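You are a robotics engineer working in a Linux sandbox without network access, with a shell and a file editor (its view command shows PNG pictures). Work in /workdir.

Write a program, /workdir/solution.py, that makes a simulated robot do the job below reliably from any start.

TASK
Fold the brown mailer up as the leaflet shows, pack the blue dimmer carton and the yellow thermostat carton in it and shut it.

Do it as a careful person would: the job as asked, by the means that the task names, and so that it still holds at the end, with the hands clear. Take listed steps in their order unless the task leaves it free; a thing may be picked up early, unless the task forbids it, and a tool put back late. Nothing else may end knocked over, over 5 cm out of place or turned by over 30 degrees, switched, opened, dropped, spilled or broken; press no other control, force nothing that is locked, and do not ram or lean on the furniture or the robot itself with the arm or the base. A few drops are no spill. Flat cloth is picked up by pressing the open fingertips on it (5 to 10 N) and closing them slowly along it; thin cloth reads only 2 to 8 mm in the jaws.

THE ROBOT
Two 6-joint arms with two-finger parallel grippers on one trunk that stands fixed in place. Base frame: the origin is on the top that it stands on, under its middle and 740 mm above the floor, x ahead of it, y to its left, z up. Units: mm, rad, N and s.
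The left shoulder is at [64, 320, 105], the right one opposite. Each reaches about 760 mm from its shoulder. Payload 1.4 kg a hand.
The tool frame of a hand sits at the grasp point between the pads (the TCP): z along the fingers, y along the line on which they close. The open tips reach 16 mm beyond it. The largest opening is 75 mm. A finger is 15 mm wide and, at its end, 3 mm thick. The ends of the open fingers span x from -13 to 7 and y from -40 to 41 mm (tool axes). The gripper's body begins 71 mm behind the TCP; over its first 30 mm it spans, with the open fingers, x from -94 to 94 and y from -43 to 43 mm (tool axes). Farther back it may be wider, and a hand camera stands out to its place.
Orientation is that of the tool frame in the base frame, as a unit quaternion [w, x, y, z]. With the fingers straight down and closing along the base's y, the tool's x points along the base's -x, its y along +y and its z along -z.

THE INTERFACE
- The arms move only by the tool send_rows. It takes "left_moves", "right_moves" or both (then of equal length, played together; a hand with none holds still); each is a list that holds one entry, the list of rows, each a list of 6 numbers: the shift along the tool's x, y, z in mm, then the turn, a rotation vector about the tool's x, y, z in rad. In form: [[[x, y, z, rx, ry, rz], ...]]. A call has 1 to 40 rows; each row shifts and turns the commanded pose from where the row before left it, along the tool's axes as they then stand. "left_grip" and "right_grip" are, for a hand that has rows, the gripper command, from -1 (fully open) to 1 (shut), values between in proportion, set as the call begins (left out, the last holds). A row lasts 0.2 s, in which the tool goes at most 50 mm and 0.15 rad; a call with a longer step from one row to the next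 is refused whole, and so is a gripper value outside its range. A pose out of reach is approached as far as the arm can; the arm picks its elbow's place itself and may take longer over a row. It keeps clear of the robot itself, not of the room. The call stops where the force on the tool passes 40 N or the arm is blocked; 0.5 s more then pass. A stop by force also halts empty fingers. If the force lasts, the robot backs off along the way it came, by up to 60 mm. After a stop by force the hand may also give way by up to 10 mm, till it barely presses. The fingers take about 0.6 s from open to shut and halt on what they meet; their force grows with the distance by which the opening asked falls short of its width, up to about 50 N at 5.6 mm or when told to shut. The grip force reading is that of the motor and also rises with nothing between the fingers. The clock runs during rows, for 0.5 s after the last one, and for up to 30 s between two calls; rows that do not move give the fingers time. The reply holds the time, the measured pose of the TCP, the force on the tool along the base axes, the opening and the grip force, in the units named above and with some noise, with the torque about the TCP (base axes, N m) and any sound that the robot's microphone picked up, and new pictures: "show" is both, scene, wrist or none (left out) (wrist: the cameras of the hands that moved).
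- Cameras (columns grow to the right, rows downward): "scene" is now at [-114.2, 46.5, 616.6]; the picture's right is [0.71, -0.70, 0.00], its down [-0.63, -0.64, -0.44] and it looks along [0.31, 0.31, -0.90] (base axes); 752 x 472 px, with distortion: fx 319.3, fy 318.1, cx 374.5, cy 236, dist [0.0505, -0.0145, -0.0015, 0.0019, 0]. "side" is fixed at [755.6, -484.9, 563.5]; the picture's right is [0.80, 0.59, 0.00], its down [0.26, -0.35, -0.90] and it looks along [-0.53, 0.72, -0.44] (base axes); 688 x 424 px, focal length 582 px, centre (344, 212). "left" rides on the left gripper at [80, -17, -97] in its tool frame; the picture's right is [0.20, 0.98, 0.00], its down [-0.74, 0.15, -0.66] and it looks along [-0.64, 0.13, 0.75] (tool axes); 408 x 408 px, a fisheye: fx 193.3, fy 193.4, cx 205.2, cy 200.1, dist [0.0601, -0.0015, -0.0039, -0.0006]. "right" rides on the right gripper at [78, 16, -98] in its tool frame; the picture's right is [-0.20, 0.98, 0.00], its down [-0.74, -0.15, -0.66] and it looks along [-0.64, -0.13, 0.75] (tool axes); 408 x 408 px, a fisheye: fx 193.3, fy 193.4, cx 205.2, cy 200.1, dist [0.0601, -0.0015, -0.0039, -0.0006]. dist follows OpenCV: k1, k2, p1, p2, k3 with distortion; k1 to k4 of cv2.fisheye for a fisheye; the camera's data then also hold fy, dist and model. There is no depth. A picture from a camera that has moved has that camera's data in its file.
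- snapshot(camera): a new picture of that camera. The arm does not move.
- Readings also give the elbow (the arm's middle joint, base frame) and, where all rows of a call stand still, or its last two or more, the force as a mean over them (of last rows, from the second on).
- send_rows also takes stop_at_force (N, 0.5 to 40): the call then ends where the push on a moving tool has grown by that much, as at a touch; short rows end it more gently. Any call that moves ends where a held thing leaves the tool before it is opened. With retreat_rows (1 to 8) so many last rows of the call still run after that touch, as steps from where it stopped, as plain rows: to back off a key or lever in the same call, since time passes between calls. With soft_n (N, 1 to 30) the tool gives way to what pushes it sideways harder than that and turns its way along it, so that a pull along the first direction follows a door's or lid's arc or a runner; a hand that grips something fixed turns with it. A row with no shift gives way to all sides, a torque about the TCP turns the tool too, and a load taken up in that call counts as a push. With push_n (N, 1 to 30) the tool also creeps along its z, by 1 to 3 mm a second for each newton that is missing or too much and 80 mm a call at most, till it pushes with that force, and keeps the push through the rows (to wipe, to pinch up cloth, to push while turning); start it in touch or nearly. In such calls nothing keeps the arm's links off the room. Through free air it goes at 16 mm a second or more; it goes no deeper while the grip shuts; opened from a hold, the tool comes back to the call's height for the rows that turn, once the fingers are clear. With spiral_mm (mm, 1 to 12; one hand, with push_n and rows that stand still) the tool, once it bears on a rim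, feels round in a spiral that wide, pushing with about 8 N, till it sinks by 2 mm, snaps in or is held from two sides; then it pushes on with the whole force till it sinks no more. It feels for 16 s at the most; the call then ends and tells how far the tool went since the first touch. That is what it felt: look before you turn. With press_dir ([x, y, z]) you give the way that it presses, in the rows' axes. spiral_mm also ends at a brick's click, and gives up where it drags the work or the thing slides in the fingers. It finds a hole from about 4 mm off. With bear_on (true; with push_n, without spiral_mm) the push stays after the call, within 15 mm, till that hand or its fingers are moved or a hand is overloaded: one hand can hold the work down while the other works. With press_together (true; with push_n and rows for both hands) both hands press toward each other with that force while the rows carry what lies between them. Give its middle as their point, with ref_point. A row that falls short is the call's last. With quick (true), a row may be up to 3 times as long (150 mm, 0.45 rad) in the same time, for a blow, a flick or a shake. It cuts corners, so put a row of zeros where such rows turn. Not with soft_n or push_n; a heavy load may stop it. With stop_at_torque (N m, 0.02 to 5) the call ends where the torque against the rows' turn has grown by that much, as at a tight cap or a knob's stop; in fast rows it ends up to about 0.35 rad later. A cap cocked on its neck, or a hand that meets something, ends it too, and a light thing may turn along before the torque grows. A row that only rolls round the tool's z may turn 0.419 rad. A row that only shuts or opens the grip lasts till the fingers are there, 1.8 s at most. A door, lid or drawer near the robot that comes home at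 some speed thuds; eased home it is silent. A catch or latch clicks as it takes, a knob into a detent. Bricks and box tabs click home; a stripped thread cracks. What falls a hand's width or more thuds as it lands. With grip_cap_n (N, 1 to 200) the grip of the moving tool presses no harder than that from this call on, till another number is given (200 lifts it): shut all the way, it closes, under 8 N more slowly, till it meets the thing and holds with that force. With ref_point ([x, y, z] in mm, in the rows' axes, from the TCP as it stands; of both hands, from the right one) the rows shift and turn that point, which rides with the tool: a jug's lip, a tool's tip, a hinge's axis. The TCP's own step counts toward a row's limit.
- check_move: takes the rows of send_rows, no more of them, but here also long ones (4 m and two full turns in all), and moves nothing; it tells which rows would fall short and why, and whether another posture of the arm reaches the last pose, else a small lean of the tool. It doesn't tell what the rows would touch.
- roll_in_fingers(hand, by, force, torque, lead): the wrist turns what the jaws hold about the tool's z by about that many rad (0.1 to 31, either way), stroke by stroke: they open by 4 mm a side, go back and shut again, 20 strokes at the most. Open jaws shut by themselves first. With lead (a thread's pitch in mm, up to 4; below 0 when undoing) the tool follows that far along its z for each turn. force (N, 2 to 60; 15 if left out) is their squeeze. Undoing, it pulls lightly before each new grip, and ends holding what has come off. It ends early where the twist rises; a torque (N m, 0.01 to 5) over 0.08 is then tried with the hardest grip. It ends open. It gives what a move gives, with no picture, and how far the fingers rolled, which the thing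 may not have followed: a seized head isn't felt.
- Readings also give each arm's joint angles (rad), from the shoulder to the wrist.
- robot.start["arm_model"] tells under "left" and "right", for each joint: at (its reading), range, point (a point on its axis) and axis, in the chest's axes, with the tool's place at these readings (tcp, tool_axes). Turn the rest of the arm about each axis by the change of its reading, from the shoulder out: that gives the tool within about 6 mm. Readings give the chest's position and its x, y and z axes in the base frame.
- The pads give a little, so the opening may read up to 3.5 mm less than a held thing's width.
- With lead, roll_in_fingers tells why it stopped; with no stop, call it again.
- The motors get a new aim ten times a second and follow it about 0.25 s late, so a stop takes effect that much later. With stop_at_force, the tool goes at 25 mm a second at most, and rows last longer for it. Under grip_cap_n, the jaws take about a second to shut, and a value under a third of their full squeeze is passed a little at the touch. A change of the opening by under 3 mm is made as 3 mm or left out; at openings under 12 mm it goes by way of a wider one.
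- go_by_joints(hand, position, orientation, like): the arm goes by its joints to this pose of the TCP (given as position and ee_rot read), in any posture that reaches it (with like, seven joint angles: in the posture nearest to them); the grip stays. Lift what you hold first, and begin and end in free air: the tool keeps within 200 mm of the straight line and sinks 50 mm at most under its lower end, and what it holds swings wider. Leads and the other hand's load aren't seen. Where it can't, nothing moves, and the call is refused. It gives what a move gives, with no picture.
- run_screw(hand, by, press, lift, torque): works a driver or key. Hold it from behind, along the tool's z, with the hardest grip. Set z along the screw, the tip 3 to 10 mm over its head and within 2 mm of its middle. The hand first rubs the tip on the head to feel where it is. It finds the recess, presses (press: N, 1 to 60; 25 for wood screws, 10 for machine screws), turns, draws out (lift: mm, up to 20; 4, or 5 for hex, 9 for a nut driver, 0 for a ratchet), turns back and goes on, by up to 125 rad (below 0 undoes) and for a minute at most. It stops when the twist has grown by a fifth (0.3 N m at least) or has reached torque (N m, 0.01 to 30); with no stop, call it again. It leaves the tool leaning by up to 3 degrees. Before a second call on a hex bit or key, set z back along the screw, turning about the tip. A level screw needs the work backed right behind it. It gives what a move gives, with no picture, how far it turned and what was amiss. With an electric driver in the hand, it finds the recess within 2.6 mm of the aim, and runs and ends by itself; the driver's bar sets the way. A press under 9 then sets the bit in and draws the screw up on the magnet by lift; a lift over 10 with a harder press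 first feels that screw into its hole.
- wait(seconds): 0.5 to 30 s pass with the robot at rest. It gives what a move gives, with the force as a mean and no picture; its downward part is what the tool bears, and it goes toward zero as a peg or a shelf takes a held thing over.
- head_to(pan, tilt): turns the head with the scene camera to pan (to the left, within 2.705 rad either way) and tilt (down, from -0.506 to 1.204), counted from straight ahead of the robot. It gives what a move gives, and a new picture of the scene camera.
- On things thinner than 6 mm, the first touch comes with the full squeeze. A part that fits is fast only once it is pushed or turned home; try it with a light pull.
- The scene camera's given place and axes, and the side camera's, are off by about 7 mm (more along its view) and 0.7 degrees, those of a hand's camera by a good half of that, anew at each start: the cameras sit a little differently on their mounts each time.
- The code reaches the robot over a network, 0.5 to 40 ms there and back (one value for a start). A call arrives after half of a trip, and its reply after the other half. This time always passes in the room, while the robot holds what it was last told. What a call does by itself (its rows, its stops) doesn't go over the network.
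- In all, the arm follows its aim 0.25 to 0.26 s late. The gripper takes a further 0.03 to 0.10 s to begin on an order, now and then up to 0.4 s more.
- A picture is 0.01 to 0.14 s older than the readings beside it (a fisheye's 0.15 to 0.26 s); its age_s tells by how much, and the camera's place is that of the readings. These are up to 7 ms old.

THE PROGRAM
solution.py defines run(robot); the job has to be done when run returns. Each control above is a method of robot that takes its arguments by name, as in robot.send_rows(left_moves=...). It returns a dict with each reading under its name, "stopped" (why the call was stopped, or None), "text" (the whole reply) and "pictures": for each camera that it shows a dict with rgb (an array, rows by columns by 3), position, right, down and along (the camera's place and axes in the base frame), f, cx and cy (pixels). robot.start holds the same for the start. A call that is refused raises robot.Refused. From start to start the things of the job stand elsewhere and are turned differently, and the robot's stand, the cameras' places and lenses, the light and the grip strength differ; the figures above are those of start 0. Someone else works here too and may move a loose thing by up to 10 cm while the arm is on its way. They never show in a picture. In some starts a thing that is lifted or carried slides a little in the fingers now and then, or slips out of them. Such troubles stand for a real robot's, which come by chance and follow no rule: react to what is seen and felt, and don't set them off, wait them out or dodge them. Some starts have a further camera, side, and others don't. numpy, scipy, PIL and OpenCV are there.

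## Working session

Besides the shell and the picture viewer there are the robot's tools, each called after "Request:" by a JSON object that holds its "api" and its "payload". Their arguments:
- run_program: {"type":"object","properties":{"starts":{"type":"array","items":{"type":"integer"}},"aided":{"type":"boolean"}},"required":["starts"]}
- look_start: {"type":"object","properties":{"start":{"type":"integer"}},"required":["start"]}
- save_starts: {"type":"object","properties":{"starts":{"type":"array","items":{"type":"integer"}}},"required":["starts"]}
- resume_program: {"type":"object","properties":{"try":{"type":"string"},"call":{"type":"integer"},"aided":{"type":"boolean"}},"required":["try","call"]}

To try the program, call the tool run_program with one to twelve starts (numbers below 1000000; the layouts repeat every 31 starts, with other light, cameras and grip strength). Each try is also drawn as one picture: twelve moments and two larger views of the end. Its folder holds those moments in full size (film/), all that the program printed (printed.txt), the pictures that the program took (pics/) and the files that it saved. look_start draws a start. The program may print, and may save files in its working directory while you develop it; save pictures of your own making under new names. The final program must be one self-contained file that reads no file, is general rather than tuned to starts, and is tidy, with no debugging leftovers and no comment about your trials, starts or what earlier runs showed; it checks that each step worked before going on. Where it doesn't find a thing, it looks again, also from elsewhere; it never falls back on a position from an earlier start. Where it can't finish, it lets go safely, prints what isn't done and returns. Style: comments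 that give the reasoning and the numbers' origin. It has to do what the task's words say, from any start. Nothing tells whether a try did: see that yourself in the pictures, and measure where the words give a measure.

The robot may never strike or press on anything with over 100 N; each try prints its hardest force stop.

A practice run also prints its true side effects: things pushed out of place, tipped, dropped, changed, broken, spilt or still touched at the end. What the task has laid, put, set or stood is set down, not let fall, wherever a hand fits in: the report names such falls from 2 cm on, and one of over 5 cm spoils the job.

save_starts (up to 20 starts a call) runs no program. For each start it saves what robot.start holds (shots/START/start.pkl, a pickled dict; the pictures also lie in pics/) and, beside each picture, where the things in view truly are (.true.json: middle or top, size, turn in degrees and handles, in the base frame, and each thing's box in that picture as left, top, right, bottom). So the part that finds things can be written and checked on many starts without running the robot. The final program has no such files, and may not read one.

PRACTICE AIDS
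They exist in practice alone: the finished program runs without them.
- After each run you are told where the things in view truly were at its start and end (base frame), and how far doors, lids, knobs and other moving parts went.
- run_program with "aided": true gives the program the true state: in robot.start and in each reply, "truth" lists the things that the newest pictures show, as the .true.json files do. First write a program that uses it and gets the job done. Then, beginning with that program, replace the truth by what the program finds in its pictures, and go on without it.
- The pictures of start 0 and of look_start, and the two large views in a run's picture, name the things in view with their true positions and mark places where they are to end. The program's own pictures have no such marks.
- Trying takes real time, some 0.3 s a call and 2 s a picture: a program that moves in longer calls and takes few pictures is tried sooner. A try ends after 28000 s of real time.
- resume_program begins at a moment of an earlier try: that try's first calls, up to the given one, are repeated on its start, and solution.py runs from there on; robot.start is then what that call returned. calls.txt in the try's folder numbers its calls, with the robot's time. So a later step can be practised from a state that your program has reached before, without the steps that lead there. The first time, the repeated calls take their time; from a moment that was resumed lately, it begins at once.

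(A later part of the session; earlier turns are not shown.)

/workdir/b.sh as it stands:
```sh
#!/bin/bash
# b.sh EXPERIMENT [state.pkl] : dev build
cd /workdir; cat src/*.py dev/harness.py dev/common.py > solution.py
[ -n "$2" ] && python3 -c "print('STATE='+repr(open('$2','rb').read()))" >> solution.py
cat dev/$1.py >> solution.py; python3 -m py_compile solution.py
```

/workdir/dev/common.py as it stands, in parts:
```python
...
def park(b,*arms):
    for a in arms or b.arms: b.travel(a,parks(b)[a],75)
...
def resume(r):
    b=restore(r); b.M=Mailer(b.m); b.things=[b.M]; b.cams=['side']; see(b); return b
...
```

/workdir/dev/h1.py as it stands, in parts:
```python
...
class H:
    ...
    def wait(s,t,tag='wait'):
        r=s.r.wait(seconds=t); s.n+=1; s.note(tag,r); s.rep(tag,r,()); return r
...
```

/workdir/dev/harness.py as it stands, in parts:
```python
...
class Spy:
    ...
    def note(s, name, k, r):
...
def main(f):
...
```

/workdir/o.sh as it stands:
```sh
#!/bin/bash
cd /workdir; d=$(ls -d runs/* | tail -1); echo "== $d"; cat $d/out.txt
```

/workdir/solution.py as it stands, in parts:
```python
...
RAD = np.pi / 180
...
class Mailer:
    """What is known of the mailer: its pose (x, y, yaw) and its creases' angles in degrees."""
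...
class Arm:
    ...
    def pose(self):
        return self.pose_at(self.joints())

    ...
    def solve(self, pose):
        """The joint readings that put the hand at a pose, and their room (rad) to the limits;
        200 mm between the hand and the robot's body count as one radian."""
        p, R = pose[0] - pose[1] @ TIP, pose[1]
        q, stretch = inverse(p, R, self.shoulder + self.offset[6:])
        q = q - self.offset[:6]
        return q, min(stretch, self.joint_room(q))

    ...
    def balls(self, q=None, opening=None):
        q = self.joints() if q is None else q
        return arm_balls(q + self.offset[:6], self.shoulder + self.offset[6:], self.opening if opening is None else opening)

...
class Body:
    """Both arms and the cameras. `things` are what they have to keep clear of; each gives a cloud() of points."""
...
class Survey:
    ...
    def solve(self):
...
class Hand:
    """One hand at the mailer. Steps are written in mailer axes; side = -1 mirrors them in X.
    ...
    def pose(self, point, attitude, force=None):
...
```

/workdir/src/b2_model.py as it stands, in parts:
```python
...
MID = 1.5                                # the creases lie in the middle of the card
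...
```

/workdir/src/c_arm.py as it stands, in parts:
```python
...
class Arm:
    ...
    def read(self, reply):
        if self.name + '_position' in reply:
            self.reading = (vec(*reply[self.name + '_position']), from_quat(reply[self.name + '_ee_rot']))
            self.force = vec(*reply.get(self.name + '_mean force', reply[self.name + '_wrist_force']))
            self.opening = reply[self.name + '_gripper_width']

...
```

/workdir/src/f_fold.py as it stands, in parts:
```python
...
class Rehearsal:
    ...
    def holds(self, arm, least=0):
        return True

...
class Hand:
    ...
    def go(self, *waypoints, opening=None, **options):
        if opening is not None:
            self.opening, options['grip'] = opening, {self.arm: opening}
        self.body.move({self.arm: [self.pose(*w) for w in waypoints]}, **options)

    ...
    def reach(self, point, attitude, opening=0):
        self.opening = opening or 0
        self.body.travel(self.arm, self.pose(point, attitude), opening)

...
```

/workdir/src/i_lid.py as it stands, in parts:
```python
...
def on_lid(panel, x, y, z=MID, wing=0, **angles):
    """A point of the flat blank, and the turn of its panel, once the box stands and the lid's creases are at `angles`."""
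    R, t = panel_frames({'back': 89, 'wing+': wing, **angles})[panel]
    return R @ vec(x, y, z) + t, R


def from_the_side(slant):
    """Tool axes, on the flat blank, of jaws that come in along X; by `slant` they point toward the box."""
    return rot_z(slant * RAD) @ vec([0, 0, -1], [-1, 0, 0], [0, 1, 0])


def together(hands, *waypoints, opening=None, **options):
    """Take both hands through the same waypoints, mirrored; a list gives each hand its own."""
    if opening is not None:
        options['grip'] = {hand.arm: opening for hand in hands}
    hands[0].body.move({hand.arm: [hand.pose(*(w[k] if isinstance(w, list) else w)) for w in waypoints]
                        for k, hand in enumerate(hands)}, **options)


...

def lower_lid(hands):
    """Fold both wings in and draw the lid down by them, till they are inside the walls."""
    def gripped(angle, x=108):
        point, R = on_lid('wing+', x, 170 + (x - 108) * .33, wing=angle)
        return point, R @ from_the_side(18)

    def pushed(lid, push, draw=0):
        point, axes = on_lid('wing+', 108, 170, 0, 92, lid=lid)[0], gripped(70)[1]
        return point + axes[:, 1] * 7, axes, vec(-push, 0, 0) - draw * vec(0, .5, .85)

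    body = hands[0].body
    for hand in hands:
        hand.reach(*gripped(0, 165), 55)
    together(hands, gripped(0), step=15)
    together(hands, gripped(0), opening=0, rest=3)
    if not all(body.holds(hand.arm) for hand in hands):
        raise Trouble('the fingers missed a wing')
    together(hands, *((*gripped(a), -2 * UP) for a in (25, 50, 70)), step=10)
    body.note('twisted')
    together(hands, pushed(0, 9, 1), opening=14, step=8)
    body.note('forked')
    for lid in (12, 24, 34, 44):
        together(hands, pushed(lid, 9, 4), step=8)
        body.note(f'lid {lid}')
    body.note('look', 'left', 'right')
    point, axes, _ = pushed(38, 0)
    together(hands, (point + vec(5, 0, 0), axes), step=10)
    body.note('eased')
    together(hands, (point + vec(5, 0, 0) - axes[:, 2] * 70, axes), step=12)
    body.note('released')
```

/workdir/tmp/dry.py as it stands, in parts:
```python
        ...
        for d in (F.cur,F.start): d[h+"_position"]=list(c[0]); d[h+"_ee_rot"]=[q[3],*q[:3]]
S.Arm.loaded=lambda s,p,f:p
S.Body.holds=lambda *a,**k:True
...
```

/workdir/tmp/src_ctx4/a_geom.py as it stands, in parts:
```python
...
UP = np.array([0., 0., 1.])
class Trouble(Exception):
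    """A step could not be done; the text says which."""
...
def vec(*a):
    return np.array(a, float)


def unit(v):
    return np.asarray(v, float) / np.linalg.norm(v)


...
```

```bash
cd /workdir && ./o.sh | sed -E 's/ (l|r)(be|fe|iw|ow|wt)=[0-9]+//g' | cut -c1-230; CROP=150,0,600,424 python3 dev/sheet.py L side,left,right 1 999 330 1650
```

```text
== runs/064_start8
479 twisted: l [-94.3  34.3 115.1] e[ 2.9  7.  19. ] F[-1.9 -0.8  0.2] w2 r [ 87.9  36.2 108.5] e[-7.3  8.3 11.5] F[ 1.7 -0.7  2.7] w2 | M[310.0, -7.0] -90.0 t0 bw=90 fw=89 llw=69 rlw=70 tf=49
482 forked: l [-74.4  24.8 107.1] e[-41.7   8.6 -22. ] F[-9.7 -0.9  1.3] w15 r [ 69.7  30.4 101.8] e[ 37.5  13.2 -28. ] F[10.5  0.1  0.3] w15 | M[307.0, -7.0] -90.0 t0 bw=91 fw=89 llw=95 l=3 rlw=94 tf=49
485 lid 12: l [-73.5  21.4 104.9] e[-36.3  22.9   7.2] F[-6.3  1.7  2.4] w16 r [69.9 27.4 99.6] e[31.3 25.6 -0.4] F[7.5 2.6 4. ] w15 | M[304.0, -6.0] -91.0 t0 bw=91 fw=89 llw=97 l=4 rlw=94 tf=49
488 lid 24: l [-72.6  14.6  98.4] e[-35.4  22.5   7.2] F[-8.7  1.4  6.1] w16 r [69.7 21.9 94.1] e[31.1 26.6  0.6] F[6.3 3.5 2.8] w15 | M[303.0, -6.0] -91.0 t0 bw=91 fw=89 llw=97 l=10 rlw=94 tf=49
491 lid 34: l [-71.7  10.3  93.8] e[-34.7  23.1   9.3] F[-6.5  1.7  5. ] w16 r [69.2 17.4 89.3] e[30.7 27.1  2.5] F[7.2 2.4 4.9] w16 | M[303.0, -6.0] -91.0 t0 bw=91 fw=89 llw=98 l=14 rlw=94 tf=49
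494 lid 44: l [-70.8   8.1  91.4] e[-34.   24.4  14.5] F[-6.9 -1.   7.1] w16 r [68.4 15.6 86.7] e[30.1 28.8  7.4] F[7.6 0.5 6.5] w16 | M[303.0, -6.0] -91.0 t0 bw=91 fw=89 llw=99 l=16 rlw=95 tf=49
497 look: l [-70.8   8.1  91.4] e[-34.   24.4  14.5] F[-6.9 -1.   7.1] w16 r [68.4 15.6 86.7] e[30.1 28.8  7.4] F[7.6 0.5 6.5] w16 | M[303.0, -6.0] -91.0 t0 bw=91 fw=89 llw=99 l=16 rlw=95
  !! call 498 : stopped in row 7 (left hand): the held thing left the tool; the commanded pose is now the measured one
EXC send:574 < move:539 < together:1135 < lower_lid:1185 < ex:1326 Trouble('stopped in row 7 (left hand): the held thing left the tool; the commanded pose is now the measured one')
calls 498 t 667.9 cpu 0
8
```

View /workdir/tmp/s.png

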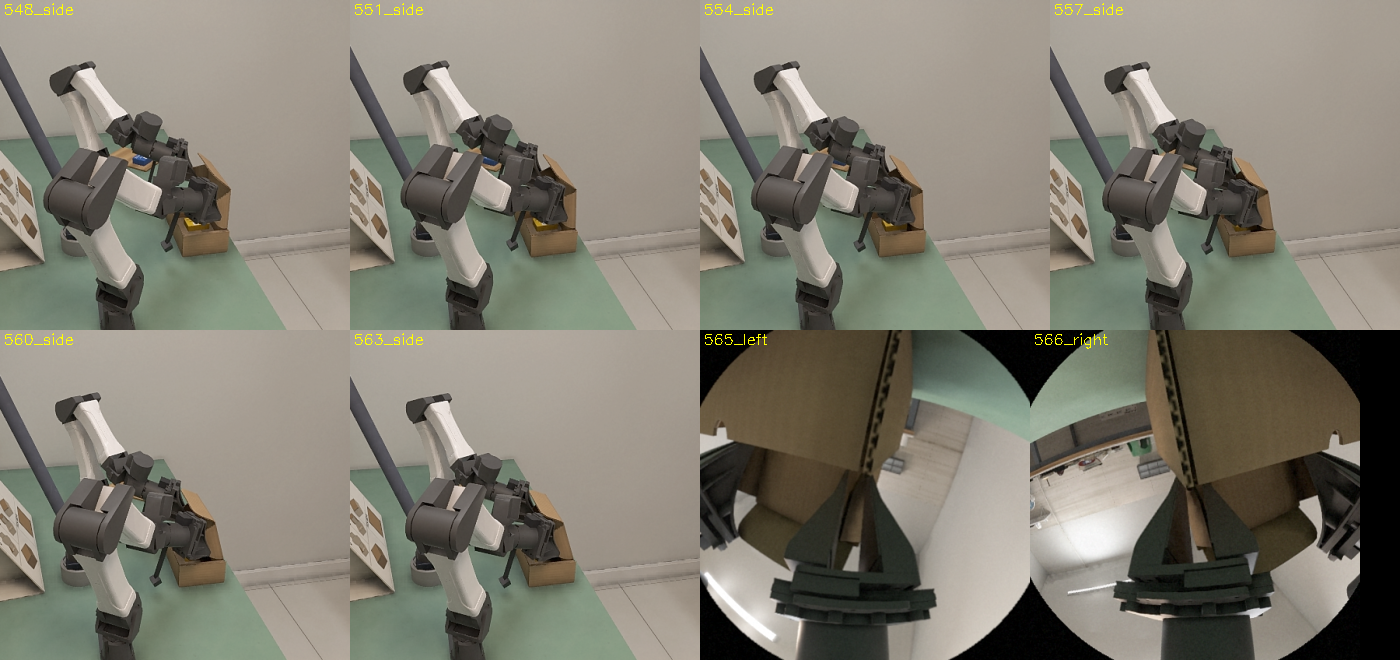

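```bash
cd /workdir && sed -n '412,436p' runs/061_start8/calls.txt | cut -c1-160; echo; sed -n '412,436p' runs/062_start8/calls.txt | cut -c1-160; ls runs/062_start8/film; head -c 600 runs/062_start8/printed.txt
```

```text
412 558.7 s send_rows
413 562.2 s send_rows
414 562.2 s snapshot
415 562.3 s snapshot
416 564.6 s send_rows
417 565.7 s send_rows
418 566.4 s send_rows
419 568.1 s send_rows
420 569.0 s send_rows
421 572.4 s send_rows
422 572.4 s snapshot
423 573.7 s send_rows
424 580.5 s send_rows
425 581.5 s send_rows
426 581.5 s snapshot
427 583.3 s send_rows
428 583.3 s snapshot
429 585.2 s send_rows
430 585.2 s snapshot
431 586.8 s send_rows
432 588.7 s send_rows
433 588.7 s snapshot
434 596.0 s send_rows
435 597.1 s send_rows
436 597.8 s send_rows

412 558.7 s send_rows
413 562.2 s send_rows
414 562.2 s snapshot
415 562.3 s snapshot
416 564.6 s send_rows
417 565.7 s send_rows
418 566.4 s send_rows
419 568.1 s send_rows
420 569.0 s send_rows
421 572.4 s send_rows
422 572.4 s snapshot
423 574.9 s send_rows
424 581.8 s send_rows
425 582.7 s send_rows
426 582.7 s snapshot
427 584.4 s send_rows
428 584.4 s snapshot
429 586.3 s send_rows
430 586.4 s snapshot
431 587.9 s send_rows
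432 589.8 s send_rows
433 589.8 s snapshot
434 597.1 s send_rows
435 598.2 s send_rows
436 599.0 s send_rows
00_562s.png
01_624s.png
02_635s.png
03_643s.png
04_656s.png
05_661s.png
06_667s.png
07_672s.png
08_682s.png
09_686s.png
10_690s.png
11_692s.png
```

```bash
cd /workdir
python3 - <<'E'
s=open('src/i_lid.py').read()
s=s[:s.index('def lower_lid')]+'''def lower_lid(hands):
    """Fold both wings in and draw the lid down by them, till they are inside the walls."""
    def gripped(wing, lid=0, x=106, slant=26):
        point, R = on_lid('wing+', x, 172 + (x - 106) * .45, wing=wing, lid=lid)
        return point, R @ from_the_side(slant)

    def pushed(lid, push, draw=0):
        point, axes = on_lid('wing+', 106, 172, 0, 92, lid=lid)[0], gripped(70, lid * .33)[1]
        return point + axes[:, 1] * 7, axes, vec(-push, 0, 0) - draw * vec(0, .5, .85)

    body = hands[0].body
    for hand in hands:
        hand.reach(*gripped(0, 0, 165), 55)
    together(hands, gripped(0), step=15)
    together(hands, gripped(0), opening=0, rest=3)
    if not all(body.holds(hand.arm) for hand in hands):
        raise Trouble('the fingers missed a wing')
    together(hands, *((*gripped(0, a), -2 * UP) for a in (25, 50, 72)), step=10)
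    body.note('prefolded')
    together(hands, *((*gripped(0, a), -2 * UP) for a in (50, 25)), *((*gripped(a, 6), -2 * UP) for a in (0, 25, 50, 70)), step=10)
    body.note('twisted')
    together(hands, pushed(8, 9, 1), opening=14, step=8)
    body.note('forked')
    for lid in (20, 32, 44):
        together(hands, pushed(lid, 9, 2), step=8)
        body.note(f'lid {lid}')
    body.note('look', 'left', 'right')
    point, axes, _ = pushed(38, 0)
    together(hands, (point + vec(3, 0, 0), axes), step=10, opening=22)
    body.note('eased')
    together(hands, (point + vec(3, 0, 0) - axes[:, 2] * 70, axes), step=12)
    body.note('released')
'''
open('src/i_lid.py','w').write(s)
E
./b.sh x8 runs/063_start8/state471.pkl; N=4 python3 tmp/dry.py 8 298 -7 -91 | cut -c1-150
```

```text
EXC move:537 < together:1135 < lower_lid:1176 < ex:1328 Trouble('the right hand cannot reach [ 309. -113.   81.]')
calls 476 t 0.0 cpu 0
```

Request:
{"api": "resume_program", "payload": {"try": "063_start8", "call": 471, "aided": true}}

```text
start 8: the program ran to its end; ended at 654 s after 5 calls; force stops 0; side effects: spares box right dust is still touched; spares box left dust is still touched; picture: runs/065_start8/film.png
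truly, at the start (base frame, mm): brown mailer middle [219.0, 135.0, 2.0], turned 94.0 degrees; blue dimmer carton middle [252.0, 468.0, 19.0], turned 48.0 degrees; brown mailer inside top [215.0, 135.0, 3.0], turned 94.0 degrees; yellow thermostat carton middle [185.0, 528.0, 17.0], turned 48.0 degrees; order board middle [220.0, 497.0, 4.0], turned 48.0 degrees; brown mailer left inner wall middle [233.0, -59.0, 2.0], turned to 0.0 degrees (shut 90.0, open 0.0); brown mailer left wall top middle [230.0, -25.0, 2.0], turned to 0.0 degrees (shut 90.0, open 0.0); brown mailer left front ear middle [316.0, 25.0, 2.0], turned to -0.0 degrees (shut 90.0, open 0.0); brown mailer left outer wall middle [228.0, 10.0, 2.0], turned to -0.0 degrees (shut 90.0, open 0.0); brown mailer right inner wall middle [205.0, 328.0, 2.0], turned to 0.0 degrees (shut 90.0, open 0.0); brown mailer right wall top middle [207.0, 294.0, 2.0], turned to 0.0 degrees (shut 90.0, open 0.0); brown mailer left back ear middle [138.0, 12.0, 2.0], turned to 0.0 degrees (shut 90.0, open 0.0); brown mailer right back ear middle [122.0, 244.0, 2.0], turned to 0.0 degrees (shut 90.0, open 0.0); brown mailer right outer wall middle [210.0, 259.0, 2.0], turned to -0.0 degrees (shut 90.0, open 0.0)
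truly, at the end (base frame, mm): brown mailer middle [309.0, -7.0, 2.0], turned -89.0 degrees; blue dimmer carton middle [255.0, 470.0, 19.0], turned 47.0 degrees; brown mailer inside top [313.0, -7.0, 3.0], turned -89.0 degrees; yellow thermostat carton middle [322.0, 26.0, 12.0], turned 3.0 degrees; brown mailer left lid wing middle [367.0, 99.0, 123.0], turned to -0.4 degrees (shut 90.0, open 0.0); brown mailer right lid wing middle [369.0, -112.0, 123.0], turned to 0.6 degrees (shut 90.0, open 0.0); brown mailer right wall top middle [310.0, -97.0, 65.0], turned to 90.4 degrees (shut 90.0, open 0.0); brown mailer left wall top middle [308.0, 83.0, 65.0], turned to 84.8 degrees (shut 90.0, open 0.0); brown mailer right outer wall middle [310.0, -100.0, 33.0], turned to 89.6 degrees (shut 90.0, open 0.0); brown mailer right inner wall middle [310.0, -93.0, 34.0], turned to 88.9 degrees (shut 90.0, open 0.0); brown mailer left outer wall middle [308.0, 87.0, 33.0], turned to 89.6 degrees (shut 90.0, open 0.0); brown mailer left inner wall middle [308.0, 79.0, 34.0], turned to 94.5 degrees (shut 90.0, open 0.0); brown mailer lid middle [368.0, -6.0, 122.0], turned to -1.3 degrees (shut 90.0, open 0.0); brown mailer tuck flap middle [348.0, -7.0, 198.0], turned to 49.1 degrees (shut 90.0, open 0.0); brown mailer back wall middle [368.0, -6.0, 33.0], turned to 90.6 degrees (shut 90.0, open 0.0); brown mailer front wall middle [250.0, -8.0, 33.0], turned to 89.4 degrees (shut 90.0, open 0.0)
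truly, parts that move: brown mailer left inner wall turns from 90 (shut) to 0 (open) degrees: 0 at the start, 0 to 94.5 on the way, 94.5 at the end; brown mailer left wall top turns from 90 (shut) to 0 (open) degrees: 0 at the start, 0 to 84.8 on the way, 84.8 at the end; brown mailer left front ear turns from 90 (shut) to 0 (open) degrees: -0 at the start, -0 to 89.5 on the way, 89.5 at the end; brown mailer left outer wall turns from 90 (shut) to 0 (open) degrees: -0 at the start, -0 to 89.6 on the way, 89.6 at the end; brown mailer right inner wall turns from 90 (shut) to 0 (open) degrees: 0 at the start, 0 to 88.9 on the way, 88.9 at the end; brown mailer right wall top turns from 90 (shut) to 0 (open) degrees: 0 at the start, 0 to 90.4 on the way, 90.4 at the end; brown mailer left back ear turns from 90 (shut) to 0 (open) degrees: 0 at the start, 0 to 0 on the way, 0 at the end; brown mailer right back ear turns from 90 (shut) to 0 (open) degrees: 0 at the start, 0 to 0 on the way, 0 at the end
```

```bash
cd /workdir && ./o.sh | sed -E 's/ (l|r)(be|fe|iw|ow|wt)=[0-9]+//g' | cut -c1-230; CROP=150,0,600,424 python3 dev/sheet.py L side,left,right 1 999 330 1750
```

```text
== runs/065_start8
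EXC move:537 < together:1135 < lower_lid:1176 < ex:1328 Trouble('the right hand cannot reach [ 315. -114.   66.]')
calls 476 t 654.2 cpu 0Traceback (most recent call last):
  File "/workdir/dev/sheet.py", line 19, in <module>
    rows=[np.hstack(r) for r in rows if r];W=max(r.shape[1] for r in rows)
                                             ~~~^^^^^^^^^^^^^^^^^^^^^^^^^^
ValueError: max() iterable argument is empty
```

```bash
cd /workdir && cat > tmp/g3.py <<'E'
import sys,pickle; sys.path.insert(0,'/workdir'); import os; os.chdir('/workdir/tmp')
from solution import *
st=pickle.load(open('../shots/8/start.pkl','rb'))
class R_: start=st
b=Body(R_)
for x0 in (260,300):
  M=Mailer(vec(x0,0,-90*RAD)); h=Hand(b,b.right,M,1); g=Hand(b,b.left,M,-1)
  for sl,w in ((26,0),(18,0),(10,0),(26,15),(26,30),(18,15)):
    out=[]
    for a in (0,30,45,55,65,75):
        p,R=on_lid('wing+',106,172,wing=w,lid=a); q,r=h.arm.solve(h.pose(p,R@from_the_side(sl),-2*UP)); B=h.arm.balls(q,0); out.append((round(r,2),round((B[:,2]-B[:,3]).min())))
    print(x0,sl,w,out,(q/RAD).round())
E
python3 tmp/g3.py 2>&1 | sed 's/np.float64//g'
```

```text
260 26 0 [((0.48), 60), ((0.42), 53), ((0.18), 43), ((0.03), 35), ((-0.11), 29), ((-0.26), 24)] [ 27. -15. 190. -72. -37. -80.]
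260 18 0 [((0.33), 49), ((0.37), 36), ((0.16), 29), ((0.02), 25), ((-0.11), 21), ((-0.22), 21)] [ 16.   4. 188. -90. -56. -82.]
260 10 0 [((0.19), 30), ((0.23), 20), ((0.14), 17), ((0.02), 15), ((-0.08), 16), ((-0.15), 17)] [  9.  14. 183. -96. -71. -82.]
260 26 15 [((0.6), 60), ((0.16), 30), ((-0.06), 11), ((-0.21), 0), ((-2.04), -50), ((-1.91), -35)] [  33.  100.  184. -198.  -28.  -65.]
260 26 30 [((0.42), 60), ((-0.01), 10), ((-0.24), -15), ((-2.02), -36), ((-1.95), -41), ((-1.91), -52)] [  44.  100.  172. -197.  -10.  -57.]
260 18 15 [((0.49), 49), ((0.06), 14), ((-0.14), -1), ((-0.44), -8), ((-1.58), -14), ((-1.77), -19)] [  21.   90.  180. -189.  -47.  -60.]
300 26 0 [((0.47), 60), ((0.53), 53), ((0.29), 43), ((0.13), 36), ((-0.01), 29), ((-0.12), 25)] [ 20.  -1. 182. -78. -44. -82.]
300 18 0 [((0.33), 49), ((0.39), 36), ((0.28), 29), ((0.14), 25), ((0.02), 22), ((-0.07), 20)] [ 12.   7. 179. -83. -60. -83.]
300 10 0 [((0.18), 29), ((0.22), 20), ((0.24), 17), ((0.16), 15), ((0.07), 15), ((0.01), 17)] [  7.  14. 174. -86. -73. -83.]
300 26 15 [((0.62), 60), ((0.26), 31), ((0.03), 12), ((-0.1), 1), ((-0.56), -7), ((-1.23), -16)] [  24.   64.  180. -158.  -37.  -64.]
300 26 30 [((0.57), 60), ((0.07), 10), ((-0.14), -15), ((-0.92), -29), ((-1.45), -42), ((-1.6), -53)] [  32.   84.  170. -180.  -22.  -53.]
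300 18 15 [((0.5), 48), ((0.18), 14), ((-0.01), -1), ((-0.23), -8), ((-0.88), -14), ((-1.28), -19)] [  16.   65.  175. -161.  -52.  -58.]
```

```bash
cd /workdir && sed -i 's/for sl,w in .*/for sl,w in ((26,-10),(26,-14),(20,-12)):/' tmp/g3.py && python3 tmp/g3.py 2>&1 | sed 's/np.float64//g'
python3 - <<'E'
s=open('src/i_lid.py').read()
s=s.replace("""*((*gripped(0, a), -2 * UP) for a in (25, 50, 72)), step=10)""","""*((*gripped(-a / 5, a), -2 * UP) for a in (20, 40, 60)), step=10)""")
s=s.replace("""*((*gripped(0, a), -2 * UP) for a in (50, 25)),""","""*((*gripped(-a / 5, a), -2 * UP) for a in (40, 20)),""")
open('src/i_lid.py','w').write(s)
E
sed -i 's/^S.Arm.loaded=lambda s,p,f:p/_l=S.Arm.loaded\ndef _ld(s,p,f):\n    if s.solve(_l(s,p,f))[1]<.02: S.P("LOADED OUT",p[0],f)\n    return p\nS.Arm.loaded=_ld/' tmp/dry.py
./b.sh x8 runs/063_start8/state471.pkl; N=4 python3 tmp/dry.py 8 298 -7 -91 | cut -c1-150; grep LOADED tmp/out.txt
```

```text
260 26 -10 [((0.43), 60), ((0.56), 60), ((0.38), 60), ((0.22), 60), ((0.07), 56), ((-0.09), 50)] [ 26. -47. 180. -19. -38. -92.]
260 26 -14 [((0.28), 60), ((0.45), 60), ((0.46), 60), ((0.29), 60), ((0.14), 60), ((-0.02), 58)] [ 27. -48. 176.  -9. -38. -97.]
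260 20 -12 [((0.28), 54), ((0.39), 60), ((0.4), 59), ((0.28), 57), ((0.13), 55), ((-0.02), 53)] [  19.  -41.  176.  -15.  -51. -100.]
300 26 -10 [((0.35), 60), ((0.51), 60), ((0.49), 60), ((0.32), 60), ((0.16), 56), ((0.01), 51)] [ 20. -26. 174. -33. -44. -95.]
300 26 -14 [((0.2), 60), ((0.38), 60), ((0.39), 60), ((0.38), 60), ((0.24), 60), ((0.08), 58)] [  20.  -29.  171.  -21.  -43. -100.]
300 20 -12 [((0.2), 53), ((0.33), 59), ((0.34), 59), ((0.32), 58), ((0.24), 56), ((0.1), 54)] [  14.  -23.  169.  -24.  -55. -103.]
503 released: l [-100.8  -55.4  107.8] e[ 0. -0. -0.] F[-0.3 -0.3  0.6] w22 r [100.8 -55.4 107.8] e[ 0. -0.  0.] F[0.2 0.2 0.2] w22 | M[298.0, -7.0] -
STATE 503
calls 503 t 0.0 cpu 0
```

Request:
{"api": "resume_program", "payload": {"try": "063_start8", "call": 471, "aided": true}}

```text
start 8: the program ran to its end; ended at 673 s after 33 calls; force stops 0; side effects: none; picture: runs/066_start8/film.png
truly, at the start (base frame, mm): brown mailer middle [219.0, 135.0, 2.0], turned 94.0 degrees; blue dimmer carton middle [252.0, 468.0, 19.0], turned 48.0 degrees; brown mailer inside top [215.0, 135.0, 3.0], turned 94.0 degrees; yellow thermostat carton middle [185.0, 528.0, 17.0], turned 48.0 degrees; order board middle [220.0, 497.0, 4.0], turned 48.0 degrees; brown mailer left inner wall middle [233.0, -59.0, 2.0], turned to 0.0 degrees (shut 90.0, open 0.0); brown mailer left wall top middle [230.0, -25.0, 2.0], turned to 0.0 degrees (shut 90.0, open 0.0); brown mailer left front ear middle [316.0, 25.0, 2.0], turned to -0.0 degrees (shut 90.0, open 0.0); brown mailer left outer wall middle [228.0, 10.0, 2.0], turned to -0.0 degrees (shut 90.0, open 0.0); brown mailer right inner wall middle [205.0, 328.0, 2.0], turned to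 0.0 degrees (shut 90.0, open 0.0); brown mailer right wall top middle [207.0, 294.0, 2.0], turned to 0.0 degrees (shut 90.0, open 0.0); brown mailer left back ear middle [138.0, 12.0, 2.0], turned to 0.0 degrees (shut 90.0, open 0.0); brown mailer right back ear middle [122.0, 244.0, 2.0], turned to 0.0 degrees (shut 90.0, open 0.0); brown mailer right outer wall middle [210.0, 259.0, 2.0], turned to -0.0 degrees (shut 90.0, open 0.0)
truly, at the end (base frame, mm): brown mailer middle [309.0, -6.0, 2.0], turned -86.0 degrees; blue dimmer carton middle [255.0, 470.0, 19.0], turned 47.0 degrees; brown mailer inside top [313.0, -6.0, 3.0], turned -86.0 degrees; yellow thermostat carton middle [322.0, 28.0, 12.0], turned 6.0 degrees; brown mailer left wall top middle [303.0, 84.0, 65.0], turned to 88.7 degrees (shut 90.0, open 0.0); brown mailer left lid wing middle [316.0, 80.0, 107.0], turned to 81.0 degrees (shut 90.0, open 0.0); brown mailer right front ear middle [282.0, -98.0, 32.0], turned to 89.5 degrees (shut 90.0, open 0.0); brown mailer left front ear middle [270.0, 82.0, 32.0], turned to 89.5 degrees (shut 90.0, open 0.0); brown mailer right wall top middle [315.0, -96.0, 65.0], turned to 90.4 degrees (shut 90.0, open 0.0); brown mailer right lid wing middle [328.0, -91.0, 107.0], turned to 80.0 degrees (shut 90.0, open 0.0); brown mailer left outer wall middle [303.0, 87.0, 33.0], turned to 89.5 degrees (shut 90.0, open 0.0); brown mailer left inner wall middle [303.0, 80.0, 34.0], turned to 90.6 degrees (shut 90.0, open 0.0); brown mailer right outer wall middle [315.0, -99.0, 33.0], turned to 89.5 degrees (shut 90.0, open 0.0); brown mailer right inner wall middle [315.0, -92.0, 34.0], turned to 89.0 degrees (shut 90.0, open 0.0); brown mailer front wall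 middle [250.0, -10.0, 33.0], turned to 89.4 degrees (shut 90.0, open 0.0); brown mailer tuck flap middle [292.0, -7.0, 177.0], turned to 46.4 degrees (shut 90.0, open 0.0)
truly, parts that move: brown mailer left inner wall turns from 90 (shut) to 0 (open) degrees: 0 at the start, 0 to 94.5 on the way, 90.6 at the end; brown mailer left wall top turns from 90 (shut) to 0 (open) degrees: 0 at the start, 0 to 88.8 on the way, 88.7 at the end; brown mailer left front ear turns from 90 (shut) to 0 (open) degrees: -0 at the start, -0 to 89.5 on the way, 89.5 at the end; brown mailer left outer wall turns from 90 (shut) to 0 (open) degrees: -0 at the start, -0 to 89.6 on the way, 89.5 at the end; brown mailer right inner wall turns from 90 (shut) to 0 (open) degrees: 0 at the start, 0 to 89 on the way, 89 at the end; brown mailer right wall top turns from 90 (shut) to 0 (open) degrees: 0 at the start, 0 to 90.4 on the way, 90.4 at the end; brown mailer left back ear turns from 90 (shut) to 0 (open) degrees: 0 at the start, 0 to 0 on the way, 0 at the end; brown mailer right back ear turns from 90 (shut) to 0 (open) degrees: 0 at the start, 0 to 0 on the way, 0 at the end
```

```bash
cd /workdir && ./o.sh | sed -E 's/ (l|r)(be|fe|iw|ow|wt)=[0-9]+//g' | cut -c1-230; CROP=150,0,600,424 python3 dev/sheet.py L side,left,right 1 999 330 1750
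```

```text
== runs/066_start8
479 prefolded: l [-106.7   18.    93.8] e[ 3.7  5.3 13.4] F[-1.8  0.6  3. ] w2 r [102.9  23.8  92.9] e[-5.3 10.8 12. ] F[2.4 2.6 5.8] w2 | M[308.0, -7.0] -90.0 t0 bw=91 fw=89 llw=-11 l=58 rlw=-12 tf=49
482 twisted: l [-92.5  37.7 113.2] e[ 3.1  6.7 16.9] F[-7.  -2.2 -0.2] w2 r [ 88.   39.7 108.5] e[-7.6  8.1 11.2] F[ 1.9 -0.5  1.4] w2 | M[303.0, -6.0] -90.0 t6 bw=91 llw=69 l=11 rlw=69 tf=49
485 forked: l [-76.   29.3 105.7] e[-45.1  10.3 -23.4] F[-10.1  -0.1   1.3] w15 r [ 69.5  31.9 105.2] e[ 38.6  13.  -24.6] F[ 9.4 -0.4  0. ] w15 | M[302.0, -7.0] -89.0 t6 bw=90 llw=91 l=14 rlw=96 tf=47
488 lid 20: l [-75.7  24.7 103.1] e[-42.5  17.7 -10.1] F[-7.8  1.3  3.4] w15 r [ 68.9  26.5 102.7] e[ 36.2  19.6 -11.6] F[7.9 2.1 4. ] w15 | M[301.0, -7.0] -89.0 t4 bw=90 llw=92 l=16 rlw=96 tf=47
491 lid 32: l [-75.2  19.1 100.2] e[-41.8  19.5  -3.8] F[-10.   -0.2   4.1] w16 r [68.2 20.7 99.5] e[35.4 21.4 -5.6] F[7.3 1.6 3.9] w15 | M[301.0, -7.0] -89.0 t2 bw=90 llw=92 l=19 rlw=97 tf=47
494 lid 44: l [-74.8  16.   97. ] e[-41.4  21.5   3.6] F[-9.  -0.3  5.7] w16 r [67.8 17.6 95.4] e[35.3 23.5  0.9] F[8.7 1.  4.7] w16 | M[301.0, -7.0] -89.0 t1 bw=90 fw=89 llw=93 l=24 rlw=98 tf=47
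497 look: l [-74.8  16.   97. ] e[-41.4  21.5   3.6] F[-9.  -0.3  5.7] w16 r [67.8 17.6 95.4] e[35.3 23.5  0.9] F[8.7 1.  4.7] w16 | M[301.0, -7.0] -89.0 t1 bw=90 fw=89 llw=93 l=24 rlw=98 tf=47
500 eased: l [-79.7   9.5  88.3] e[-0.2 -3.1 -1.3] F[-3.5 -1.2  0. ] w23 r [79.2 -0.4 80.5] e[ 0.7  0.8 -9.1] F[ 0.6 -1.1 -0.4] w22 | M[310.0, -7.0] -85.0 t0 bw=90 fw=89 llw=81 l=25 rlw=82 tf=46
503 released: l [-103.8  -50.3  107.1] e[ 0.7 -0.1 -0.7] F[ 1.1  1.5 -0.7] w23 r [ 94.6 -61.5 101.7] e[-2.   2.8 -6.1] F[-0.8  1.9 -0.1] w22 | M[309.0, -6.0] -86.0 t0 fw=89 llw=81 rlw=80 tf=46
STATE 504
calls 504 t 672.8 cpu 0
10
```

View /workdir/tmp/s.png

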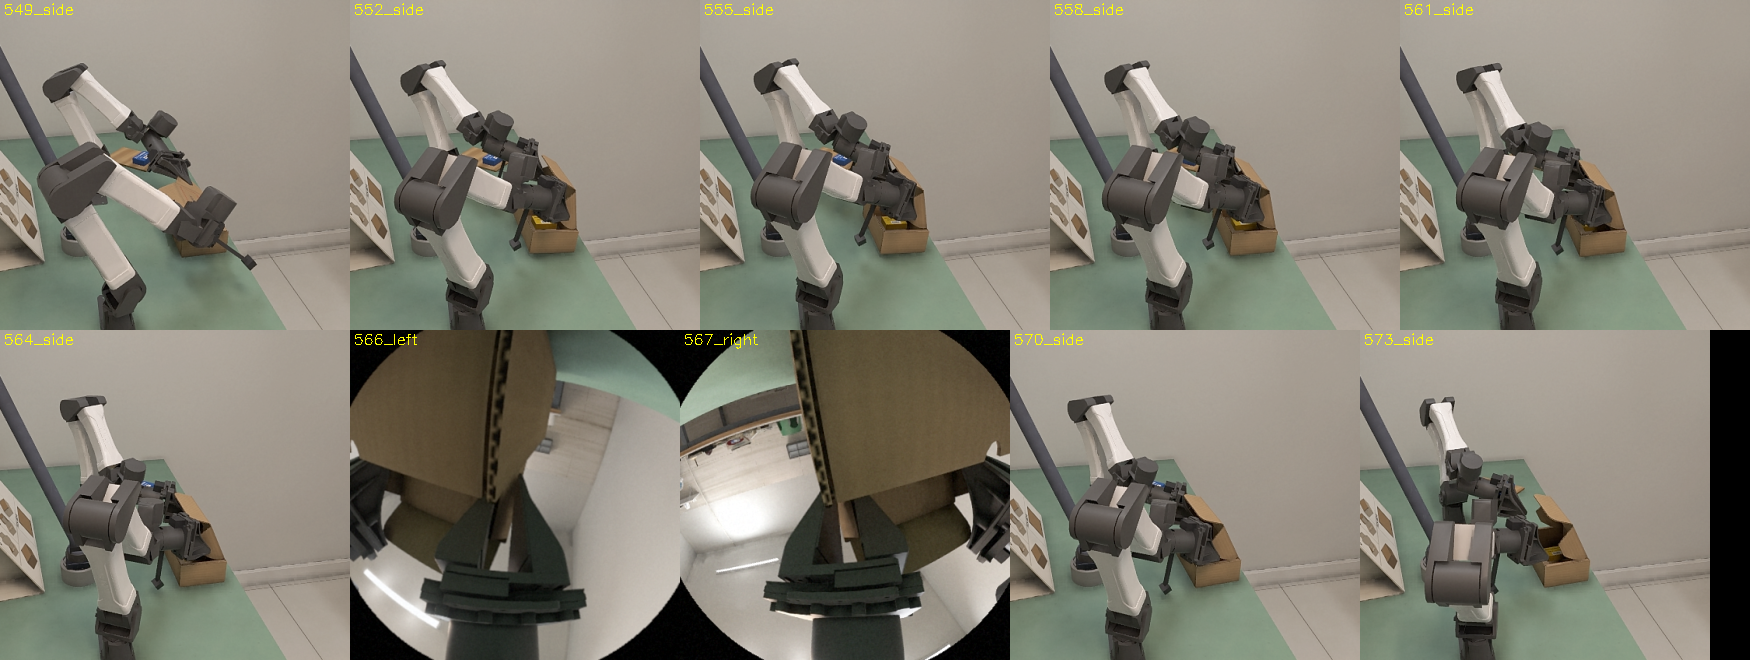

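```bash
cd /workdir && cat >> src/i_lid.py <<'E'


def shut_lid(hand, presser):
    """One hand steers the tuck in behind the front wall, the other presses the lid down."""
    pushing, pressing = (55, 115, -65, 0), (30, 180, -90, 5)

    def on_tuck(lid, tuck, force=0, outside=5):
        point, R = on_lid('tuck', 25, 268, MID - outside, lid=lid, tuck=tuck)
        return point, pushing, R[:, 2] * force

    def on_top(lid, force=0, y=165, outside=4):
        point, R = on_lid('lid', 35, y, MID - outside, lid=lid)
        return point, pressing, unit(R[:, 2] - .5 * UP) * force

    body = hand.body
    hand.reach(*on_tuck(22, 46, outside=25)[:2])
    for lid, tuck, force in ((28, 52, 2), (40, 62, 4), (50, 72, 5)):
        hand.go(on_tuck(lid, tuck, force), step=10)
        body.note(f'tuck {lid} {tuck}')
    hand.mailer.angles.update(lid=50, tuck=72)
    presser.reach(*on_top(50, outside=30)[:2])
    presser.go(on_top(50), on_top(50, 7), step=10)
    body.note('held')
    for lid, tuck, force in ((52, 88, 7), (54, 104, 8), (56, 116, 8)):
        hand.go(on_tuck(lid, tuck, force), step=8)
        body.note(f'tuck {lid} {tuck}')
    for lid, force in ((60, 12), (66, 15), (74, 17)):
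        together((hand, presser), [(vec(25, -47, 86), pushing, vec(0, 7, 0)), on_top(lid, force)], step=6)
        body.note(f'lid {lid}')
    hand.go((vec(30, -70, 92), pushing), (vec(60, -120, 120), pushing), step=12)
    body.note('left')
    presser.go(on_top(85, 15), on_top(90, 20), step=6)
    body.note('down')
    presser.go(on_top(90), on_top(90, outside=50), step=10)
    body.note('up')
    presser.go(on_top(90, 0, 220, 50), on_top(90, 0, 220), on_top(90, 15, 220), step=10)
    body.note('pressed')
    presser.go(on_top(90, 0, 220), on_top(90, 0, 220, 50), step=10)
    body.note('done')
E
cat > dev/x8.py <<'E'
def ex(r):
    b=resume(r); L,R=b.arms; b.cams=['side']; real=type(r._r).__name__!='Fake'; b.who='lr'
    if not real: b.M.angles={}
    b.M.angles.update(back=89,front=89,lid=25,tuck=46,**{k+s:90 for k in('outer','top','inner','front ear','back ear','wing') for s in '+-'})
    H=[Hand(b,R,b.M,1),Hand(b,L,b.M,-1)]
    park(b,L)
    shut_lid(*H); park(b); r.wait(seconds=5); b.note('end'); b.mark()
run=main(ex)
E
./b.sh x8 runs/066_start8/state504.pkl; N=4 python3 tmp/dry.py 8 309 -6 -86 | cut -c1-150; grep LOADED tmp/out.txt
```

```text
558 end: l [-410.5  -50.5  110. ] e[-0. -0.  0.] F[-0.3 -0.3  0.6] w75 r [ 387.5 -106.3  110. ] e[0. 0. 0.] F[0.2 0.2 0.2] w75 | M[309.0, -6.0] -86.0 
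STATE 558
calls 558 t 0.0 cpu 0
```

Request:
{"api": "resume_program", "payload": {"try": "066_start8", "call": 504, "aided": true}}

```text
start 8: the program ran to its end; ended at 730 s after 55 calls; force stops 0; side effects: none; picture: runs/067_start8/film.png
truly, at the start (base frame, mm): brown mailer middle [219.0, 135.0, 2.0], turned 94.0 degrees; blue dimmer carton middle [252.0, 468.0, 19.0], turned 48.0 degrees; brown mailer inside top [215.0, 135.0, 3.0], turned 94.0 degrees; yellow thermostat carton middle [185.0, 528.0, 17.0], turned 48.0 degrees; order board middle [220.0, 497.0, 4.0], turned 48.0 degrees; brown mailer left inner wall middle [233.0, -59.0, 2.0], turned to 0.0 degrees (shut 90.0, open 0.0); brown mailer left wall top middle [230.0, -25.0, 2.0], turned to 0.0 degrees (shut 90.0, open 0.0); brown mailer left front ear middle [316.0, 25.0, 2.0], turned to -0.0 degrees (shut 90.0, open 0.0); brown mailer left outer wall middle [228.0, 10.0, 2.0], turned to -0.0 degrees (shut 90.0, open 0.0); brown mailer right inner wall middle [205.0, 328.0, 2.0], turned to 0.0 degrees (shut 90.0, open 0.0); brown mailer right wall top middle [207.0, 294.0, 2.0], turned to 0.0 degrees (shut 90.0, open 0.0); brown mailer left back ear middle [138.0, 12.0, 2.0], turned to 0.0 degrees (shut 90.0, open 0.0); brown mailer right back ear middle [122.0, 244.0, 2.0], turned to 0.0 degrees (shut 90.0, open 0.0); brown mailer right outer wall middle [210.0, 259.0, 2.0], turned to -0.0 degrees (shut 90.0, open 0.0)
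truly, at the end (base frame, mm): brown mailer middle [262.0, -43.0, 2.0], turned -40.0 degrees; blue dimmer carton middle [255.0, 470.0, 19.0], turned 47.0 degrees; brown mailer inside top [265.0, -40.0, 3.0], turned -40.0 degrees; yellow thermostat carton middle [245.0, -8.0, 12.0], turned 52.0 degrees; order board middle [224.0, 505.0, 4.0], turned 47.0 degrees; brown mailer right front ear middle [310.0, -126.0, 32.0], turned to 89.5 degrees (shut 90.0, open 0.0); brown mailer right wall top middle [331.0, -101.0, 65.0], turned to 90.3 degrees (shut 90.0, open 0.0); brown mailer front wall middle [224.0, -89.0, 33.0], turned to 89.5 degrees (shut 90.0, open 0.0); brown mailer right outer wall middle [334.0, -103.0, 33.0], turned to 89.6 degrees (shut 90.0, open 0.0); brown mailer right inner wall middle [328.0, -99.0, 34.0], turned to 89.1 degrees (shut 90.0, open 0.0); brown mailer right lid wing middle [347.0, -88.0, 112.0], turned to 58.2 degrees (shut 90.0, open 0.0); brown mailer tuck flap middle [257.0, -49.0, 182.0], turned to 49.9 degrees (shut 90.0, open 0.0); brown mailer left lid wing middle [202.0, 35.0, 113.0], turned to 52.0 degrees (shut 90.0, open 0.0); brown mailer left wall top middle [193.0, 15.0, 65.0], turned to 88.7 degrees (shut 90.0, open 0.0); brown mailer lid middle [287.0, -13.0, 118.0], turned to 20.0 degrees (shut 90.0, open 0.0); brown mailer left outer wall middle [190.0, 17.0, 33.0], turned to 89.6 degrees (shut 90.0, open 0.0)
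truly, parts that move: brown mailer left inner wall turns from 90 (shut) to 0 (open) degrees: 0 at the start, 0 to 94.5 on the way, 90.6 at the end; brown mailer left wall top turns from 90 (shut) to 0 (open) degrees: 0 at the start, 0 to 88.8 on the way, 88.7 at the end; brown mailer left front ear turns from 90 (shut) to 0 (open) degrees: -0 at the start, -0 to 89.5 on the way, 89.5 at the end; brown mailer left outer wall turns from 90 (shut) to 0 (open) degrees: -0 at the start, -0 to 89.6 on the way, 89.6 at the end; brown mailer right inner wall turns from 90 (shut) to 0 (open) degrees: 0 at the start, 0 to 89.1 on the way, 89.1 at the end; brown mailer right wall top turns from 90 (shut) to 0 (open) degrees: 0 at the start, 0 to 90.4 on the way, 90.3 at the end; brown mailer left back ear turns from 90 (shut) to 0 (open) degrees: 0 at the start, 0 to 0 on the way, 0 at the end; brown mailer right back ear turns from 90 (shut) to 0 (open) degrees: 0 at the start, 0 to 0 on the way, 0 at the end
```

```bash
cd /workdir && ./o.sh | sed -E 's/ (l|r)(be|fe|iw|ow|wt)=[0-9]+//g' | cut -c1-230; CROP=250,100,560,380 python3 dev/sheet.py L side 1 999 260 1750
```

```text
== runs/067_start8
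510 tuck 28 52: l [-410.8  -52.3  108.3] e[-0.2 -1.9 -1.7] F[-0.2 -1.  -0.9] w74 r [ 20.4 -21.6 172.2] e[-9.5  6.7  8. ] F[-1.6  1.3  3.5] w0 | M[309.0, -6.0] -86.0 t0 bw=90 fw=89 llw=81 l=26 rlw=80 tf=73
513 tuck 40 62: l [-412.   -50.1  108.4] e[-0.3 -1.8 -1.6] F[ 0.9 -1.4 -1.3] w74 r [ 25.4 -49.8 136.2] e[-9.9  7.   4.8] F[0.5 1.3 1.4] w0 | M[314.0, -6.0] -85.0 t0 bw=90 fw=89 llw=82 l=26 rlw=81 tf=55
516 tuck 50 72: l [-412.2  -50.1  108.4] e[-0.4 -1.8 -1.6] F[ 0.7 -0.7 -0.4] w74 r [ 37.1 -62.3 101.6] e[-0.7  1.6 -8.1] F[ 1.9  0.7 -0.8] w0 | M[314.0, -6.0] -85.0 t0 bw=90 fw=89 llw=82 l=26 rlw=81 tf=50
520 held: l [-27.6  62.8  73.8] e[3.4 6.6 3. ] F[0.9 1.9 1.1] w0 r [ 27.8 -33.8 101.5] e[ 0.   1.7 -8.2] F[0.1 2.  1.4] w0 | M[272.0, -8.0] -62.0 t0 bw=90 fw=89 llw=79 l=22 rlw=79 tf=53
523 tuck 52 88: l [-28.5  63.2  73.8] e[3.4 6.6 3. ] F[-0.1  1.2  1.2] w0 r [ 29.6 -24.4 100.5] e[-3.8  2.5 -2.4] F[-1.  -1.   3.4] w0 | M[272.0, -9.0] -62.0 t0 bw=90 fw=89 llw=52 l=19 rlw=58 tf=56
526 tuck 54 104: l [-27.5  66.   73.6] e[3.6 6.4 2.8] F[-0.1  1.9  0.4] w0 r [ 30.7  -8.4 104.1] e[-4.4  2.8 -2.7] F[ 1.6 -4.2 -2.2] w0 | M[271.0, -11.0] -60.0 t1 bw=90 fw=89 llw=52 l=15 rlw=58 tf=58
529 tuck 56 116: l [-28.1  67.4  73.5] e[3.7 6.3 2.7] F[0.1 2.3 1. ] w0 r [ 31.6   3.2 109.7] e[-2.3  1.7 -3.4] F[-0.4 -1.3  2.8] w0 | M[271.0, -13.0] -59.0 t3 bw=90 fw=90 llw=52 l=14 rlw=58 tf=54
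532 lid 60: l [-44.2  71.2  52.3] e[4.9 5.2 3.6] F[0.2 1.3 1. ] w0 r [ 26.4  11.1 103. ] e[-0.6  3.8 -1.7] F[0.5 3.3 0.7] w0 | M[264.0, -20.0] -53.0 t5 bw=90 fw=90 llw=52 l=12 rlw=58 tf=52
535 lid 66: l [-57.5  71.7  36.3] e[0.5 1.4 0.6] F[-1.7 -0.6 -1. ] w0 r [ 26.8  12.6 102.9] e[-0.4  3.9 -1.8] F[-0.2  0.1  2.4] w0 | M[262.0, -22.0] -50.0 t8 bw=90 fw=90 llw=52 l=16 rlw=58 tf=51
538 lid 74: l [-62.6  72.5  27.4] e[-0.8 -1.7  2.7] F[0.6 0.1 0.7] w0 r [ 26.8  12.5 102.8] e[-0.4  3.8 -1.9] F[ 0.8 -0.4  2.3] w0 | M[262.0, -22.0] -50.0 t10 bw=90 fw=90 llw=52 l=18 rlw=58 tf=50
541 left: l [-63.5  67.6  27.4] e[-0.9 -1.8  2.7] F[-0.5  0.3  1.3] w0 r [  0.9 -85.7 110.6] e[ 0.1  3.1 -9.4] F[-0.4  0.7 -1.1] w0 | M[263.0, -19.0] -52.0 t0 bw=90 fw=90 llw=52 l=20 rlw=58 tf=49
544 down: l [-60.   81.9   8.8] e[ 0.2 -1.8  1.8] F[0.7 0.5 0.3] w0 r [  0.  -85.1 110.7] e[ 0.1  3.1 -9.3] F[ 0.8  1.2 -1.6] w0 | M[263.0, -20.0] -52.0 t0 bw=90 fw=90 llw=52 l=20 rlw=58 tf=49
547 up: l [ -6.8  81.4 110.9] e[-2.  -0.3 -4.3] F[-0.   0.6 -0.5] w0 r [ -8.9 -82.6 110.8] e[ 0.1  3.2 -9.2] F[ 0.6  1.  -1.2] w0 | M[265.0, -26.0] -50.0 t0 bw=90 fw=90 llw=52 l=20 rlw=58 tf=49
550 pressed: l [-77.9  77.4  22.9] e[ 1.3 -1.1  1.9] F[-0.3  0.2  1.4] w0 r [-15.  -56.5 111. ] e[ 0.4  3.2 -9. ] F[ 1.   0.8 -0.9] w0 | M[246.0, -42.0] -44.0 t0 bw=90 fw=90 llw=52 l=20 rlw=58 tf=49
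553 done: l [-34.8  67.9 111.8] e[-1.6 -0.5 -4.4] F[-0.3  1.3 -4.3] w0 r [-17.9 -53.6 111.1] e[ 0.3  3.2 -8.9] F[ 0.5  0.6 -0.8] w0 | M[246.0, -46.0] -44.0 t0 bw=90 fw=90 llw=52 l=20 rlw=58 tf=49
558 end: l [-310.8  316.5  109.5] e[-1.5 -2.3 -0.5] F[-0.5 -0.4  0.4] w75 r [ 206.6 -290.9  106.9] e[ 1.6  3.2 -3.1] F[-1.9 -0.  -0.6] w75 | M[262.0, -43.0] -40.0 t0 fw=90 llw=52 l=20 rlw=58 tf=50
STATE 559
calls 559 t 729.5 cpu 1
16
```

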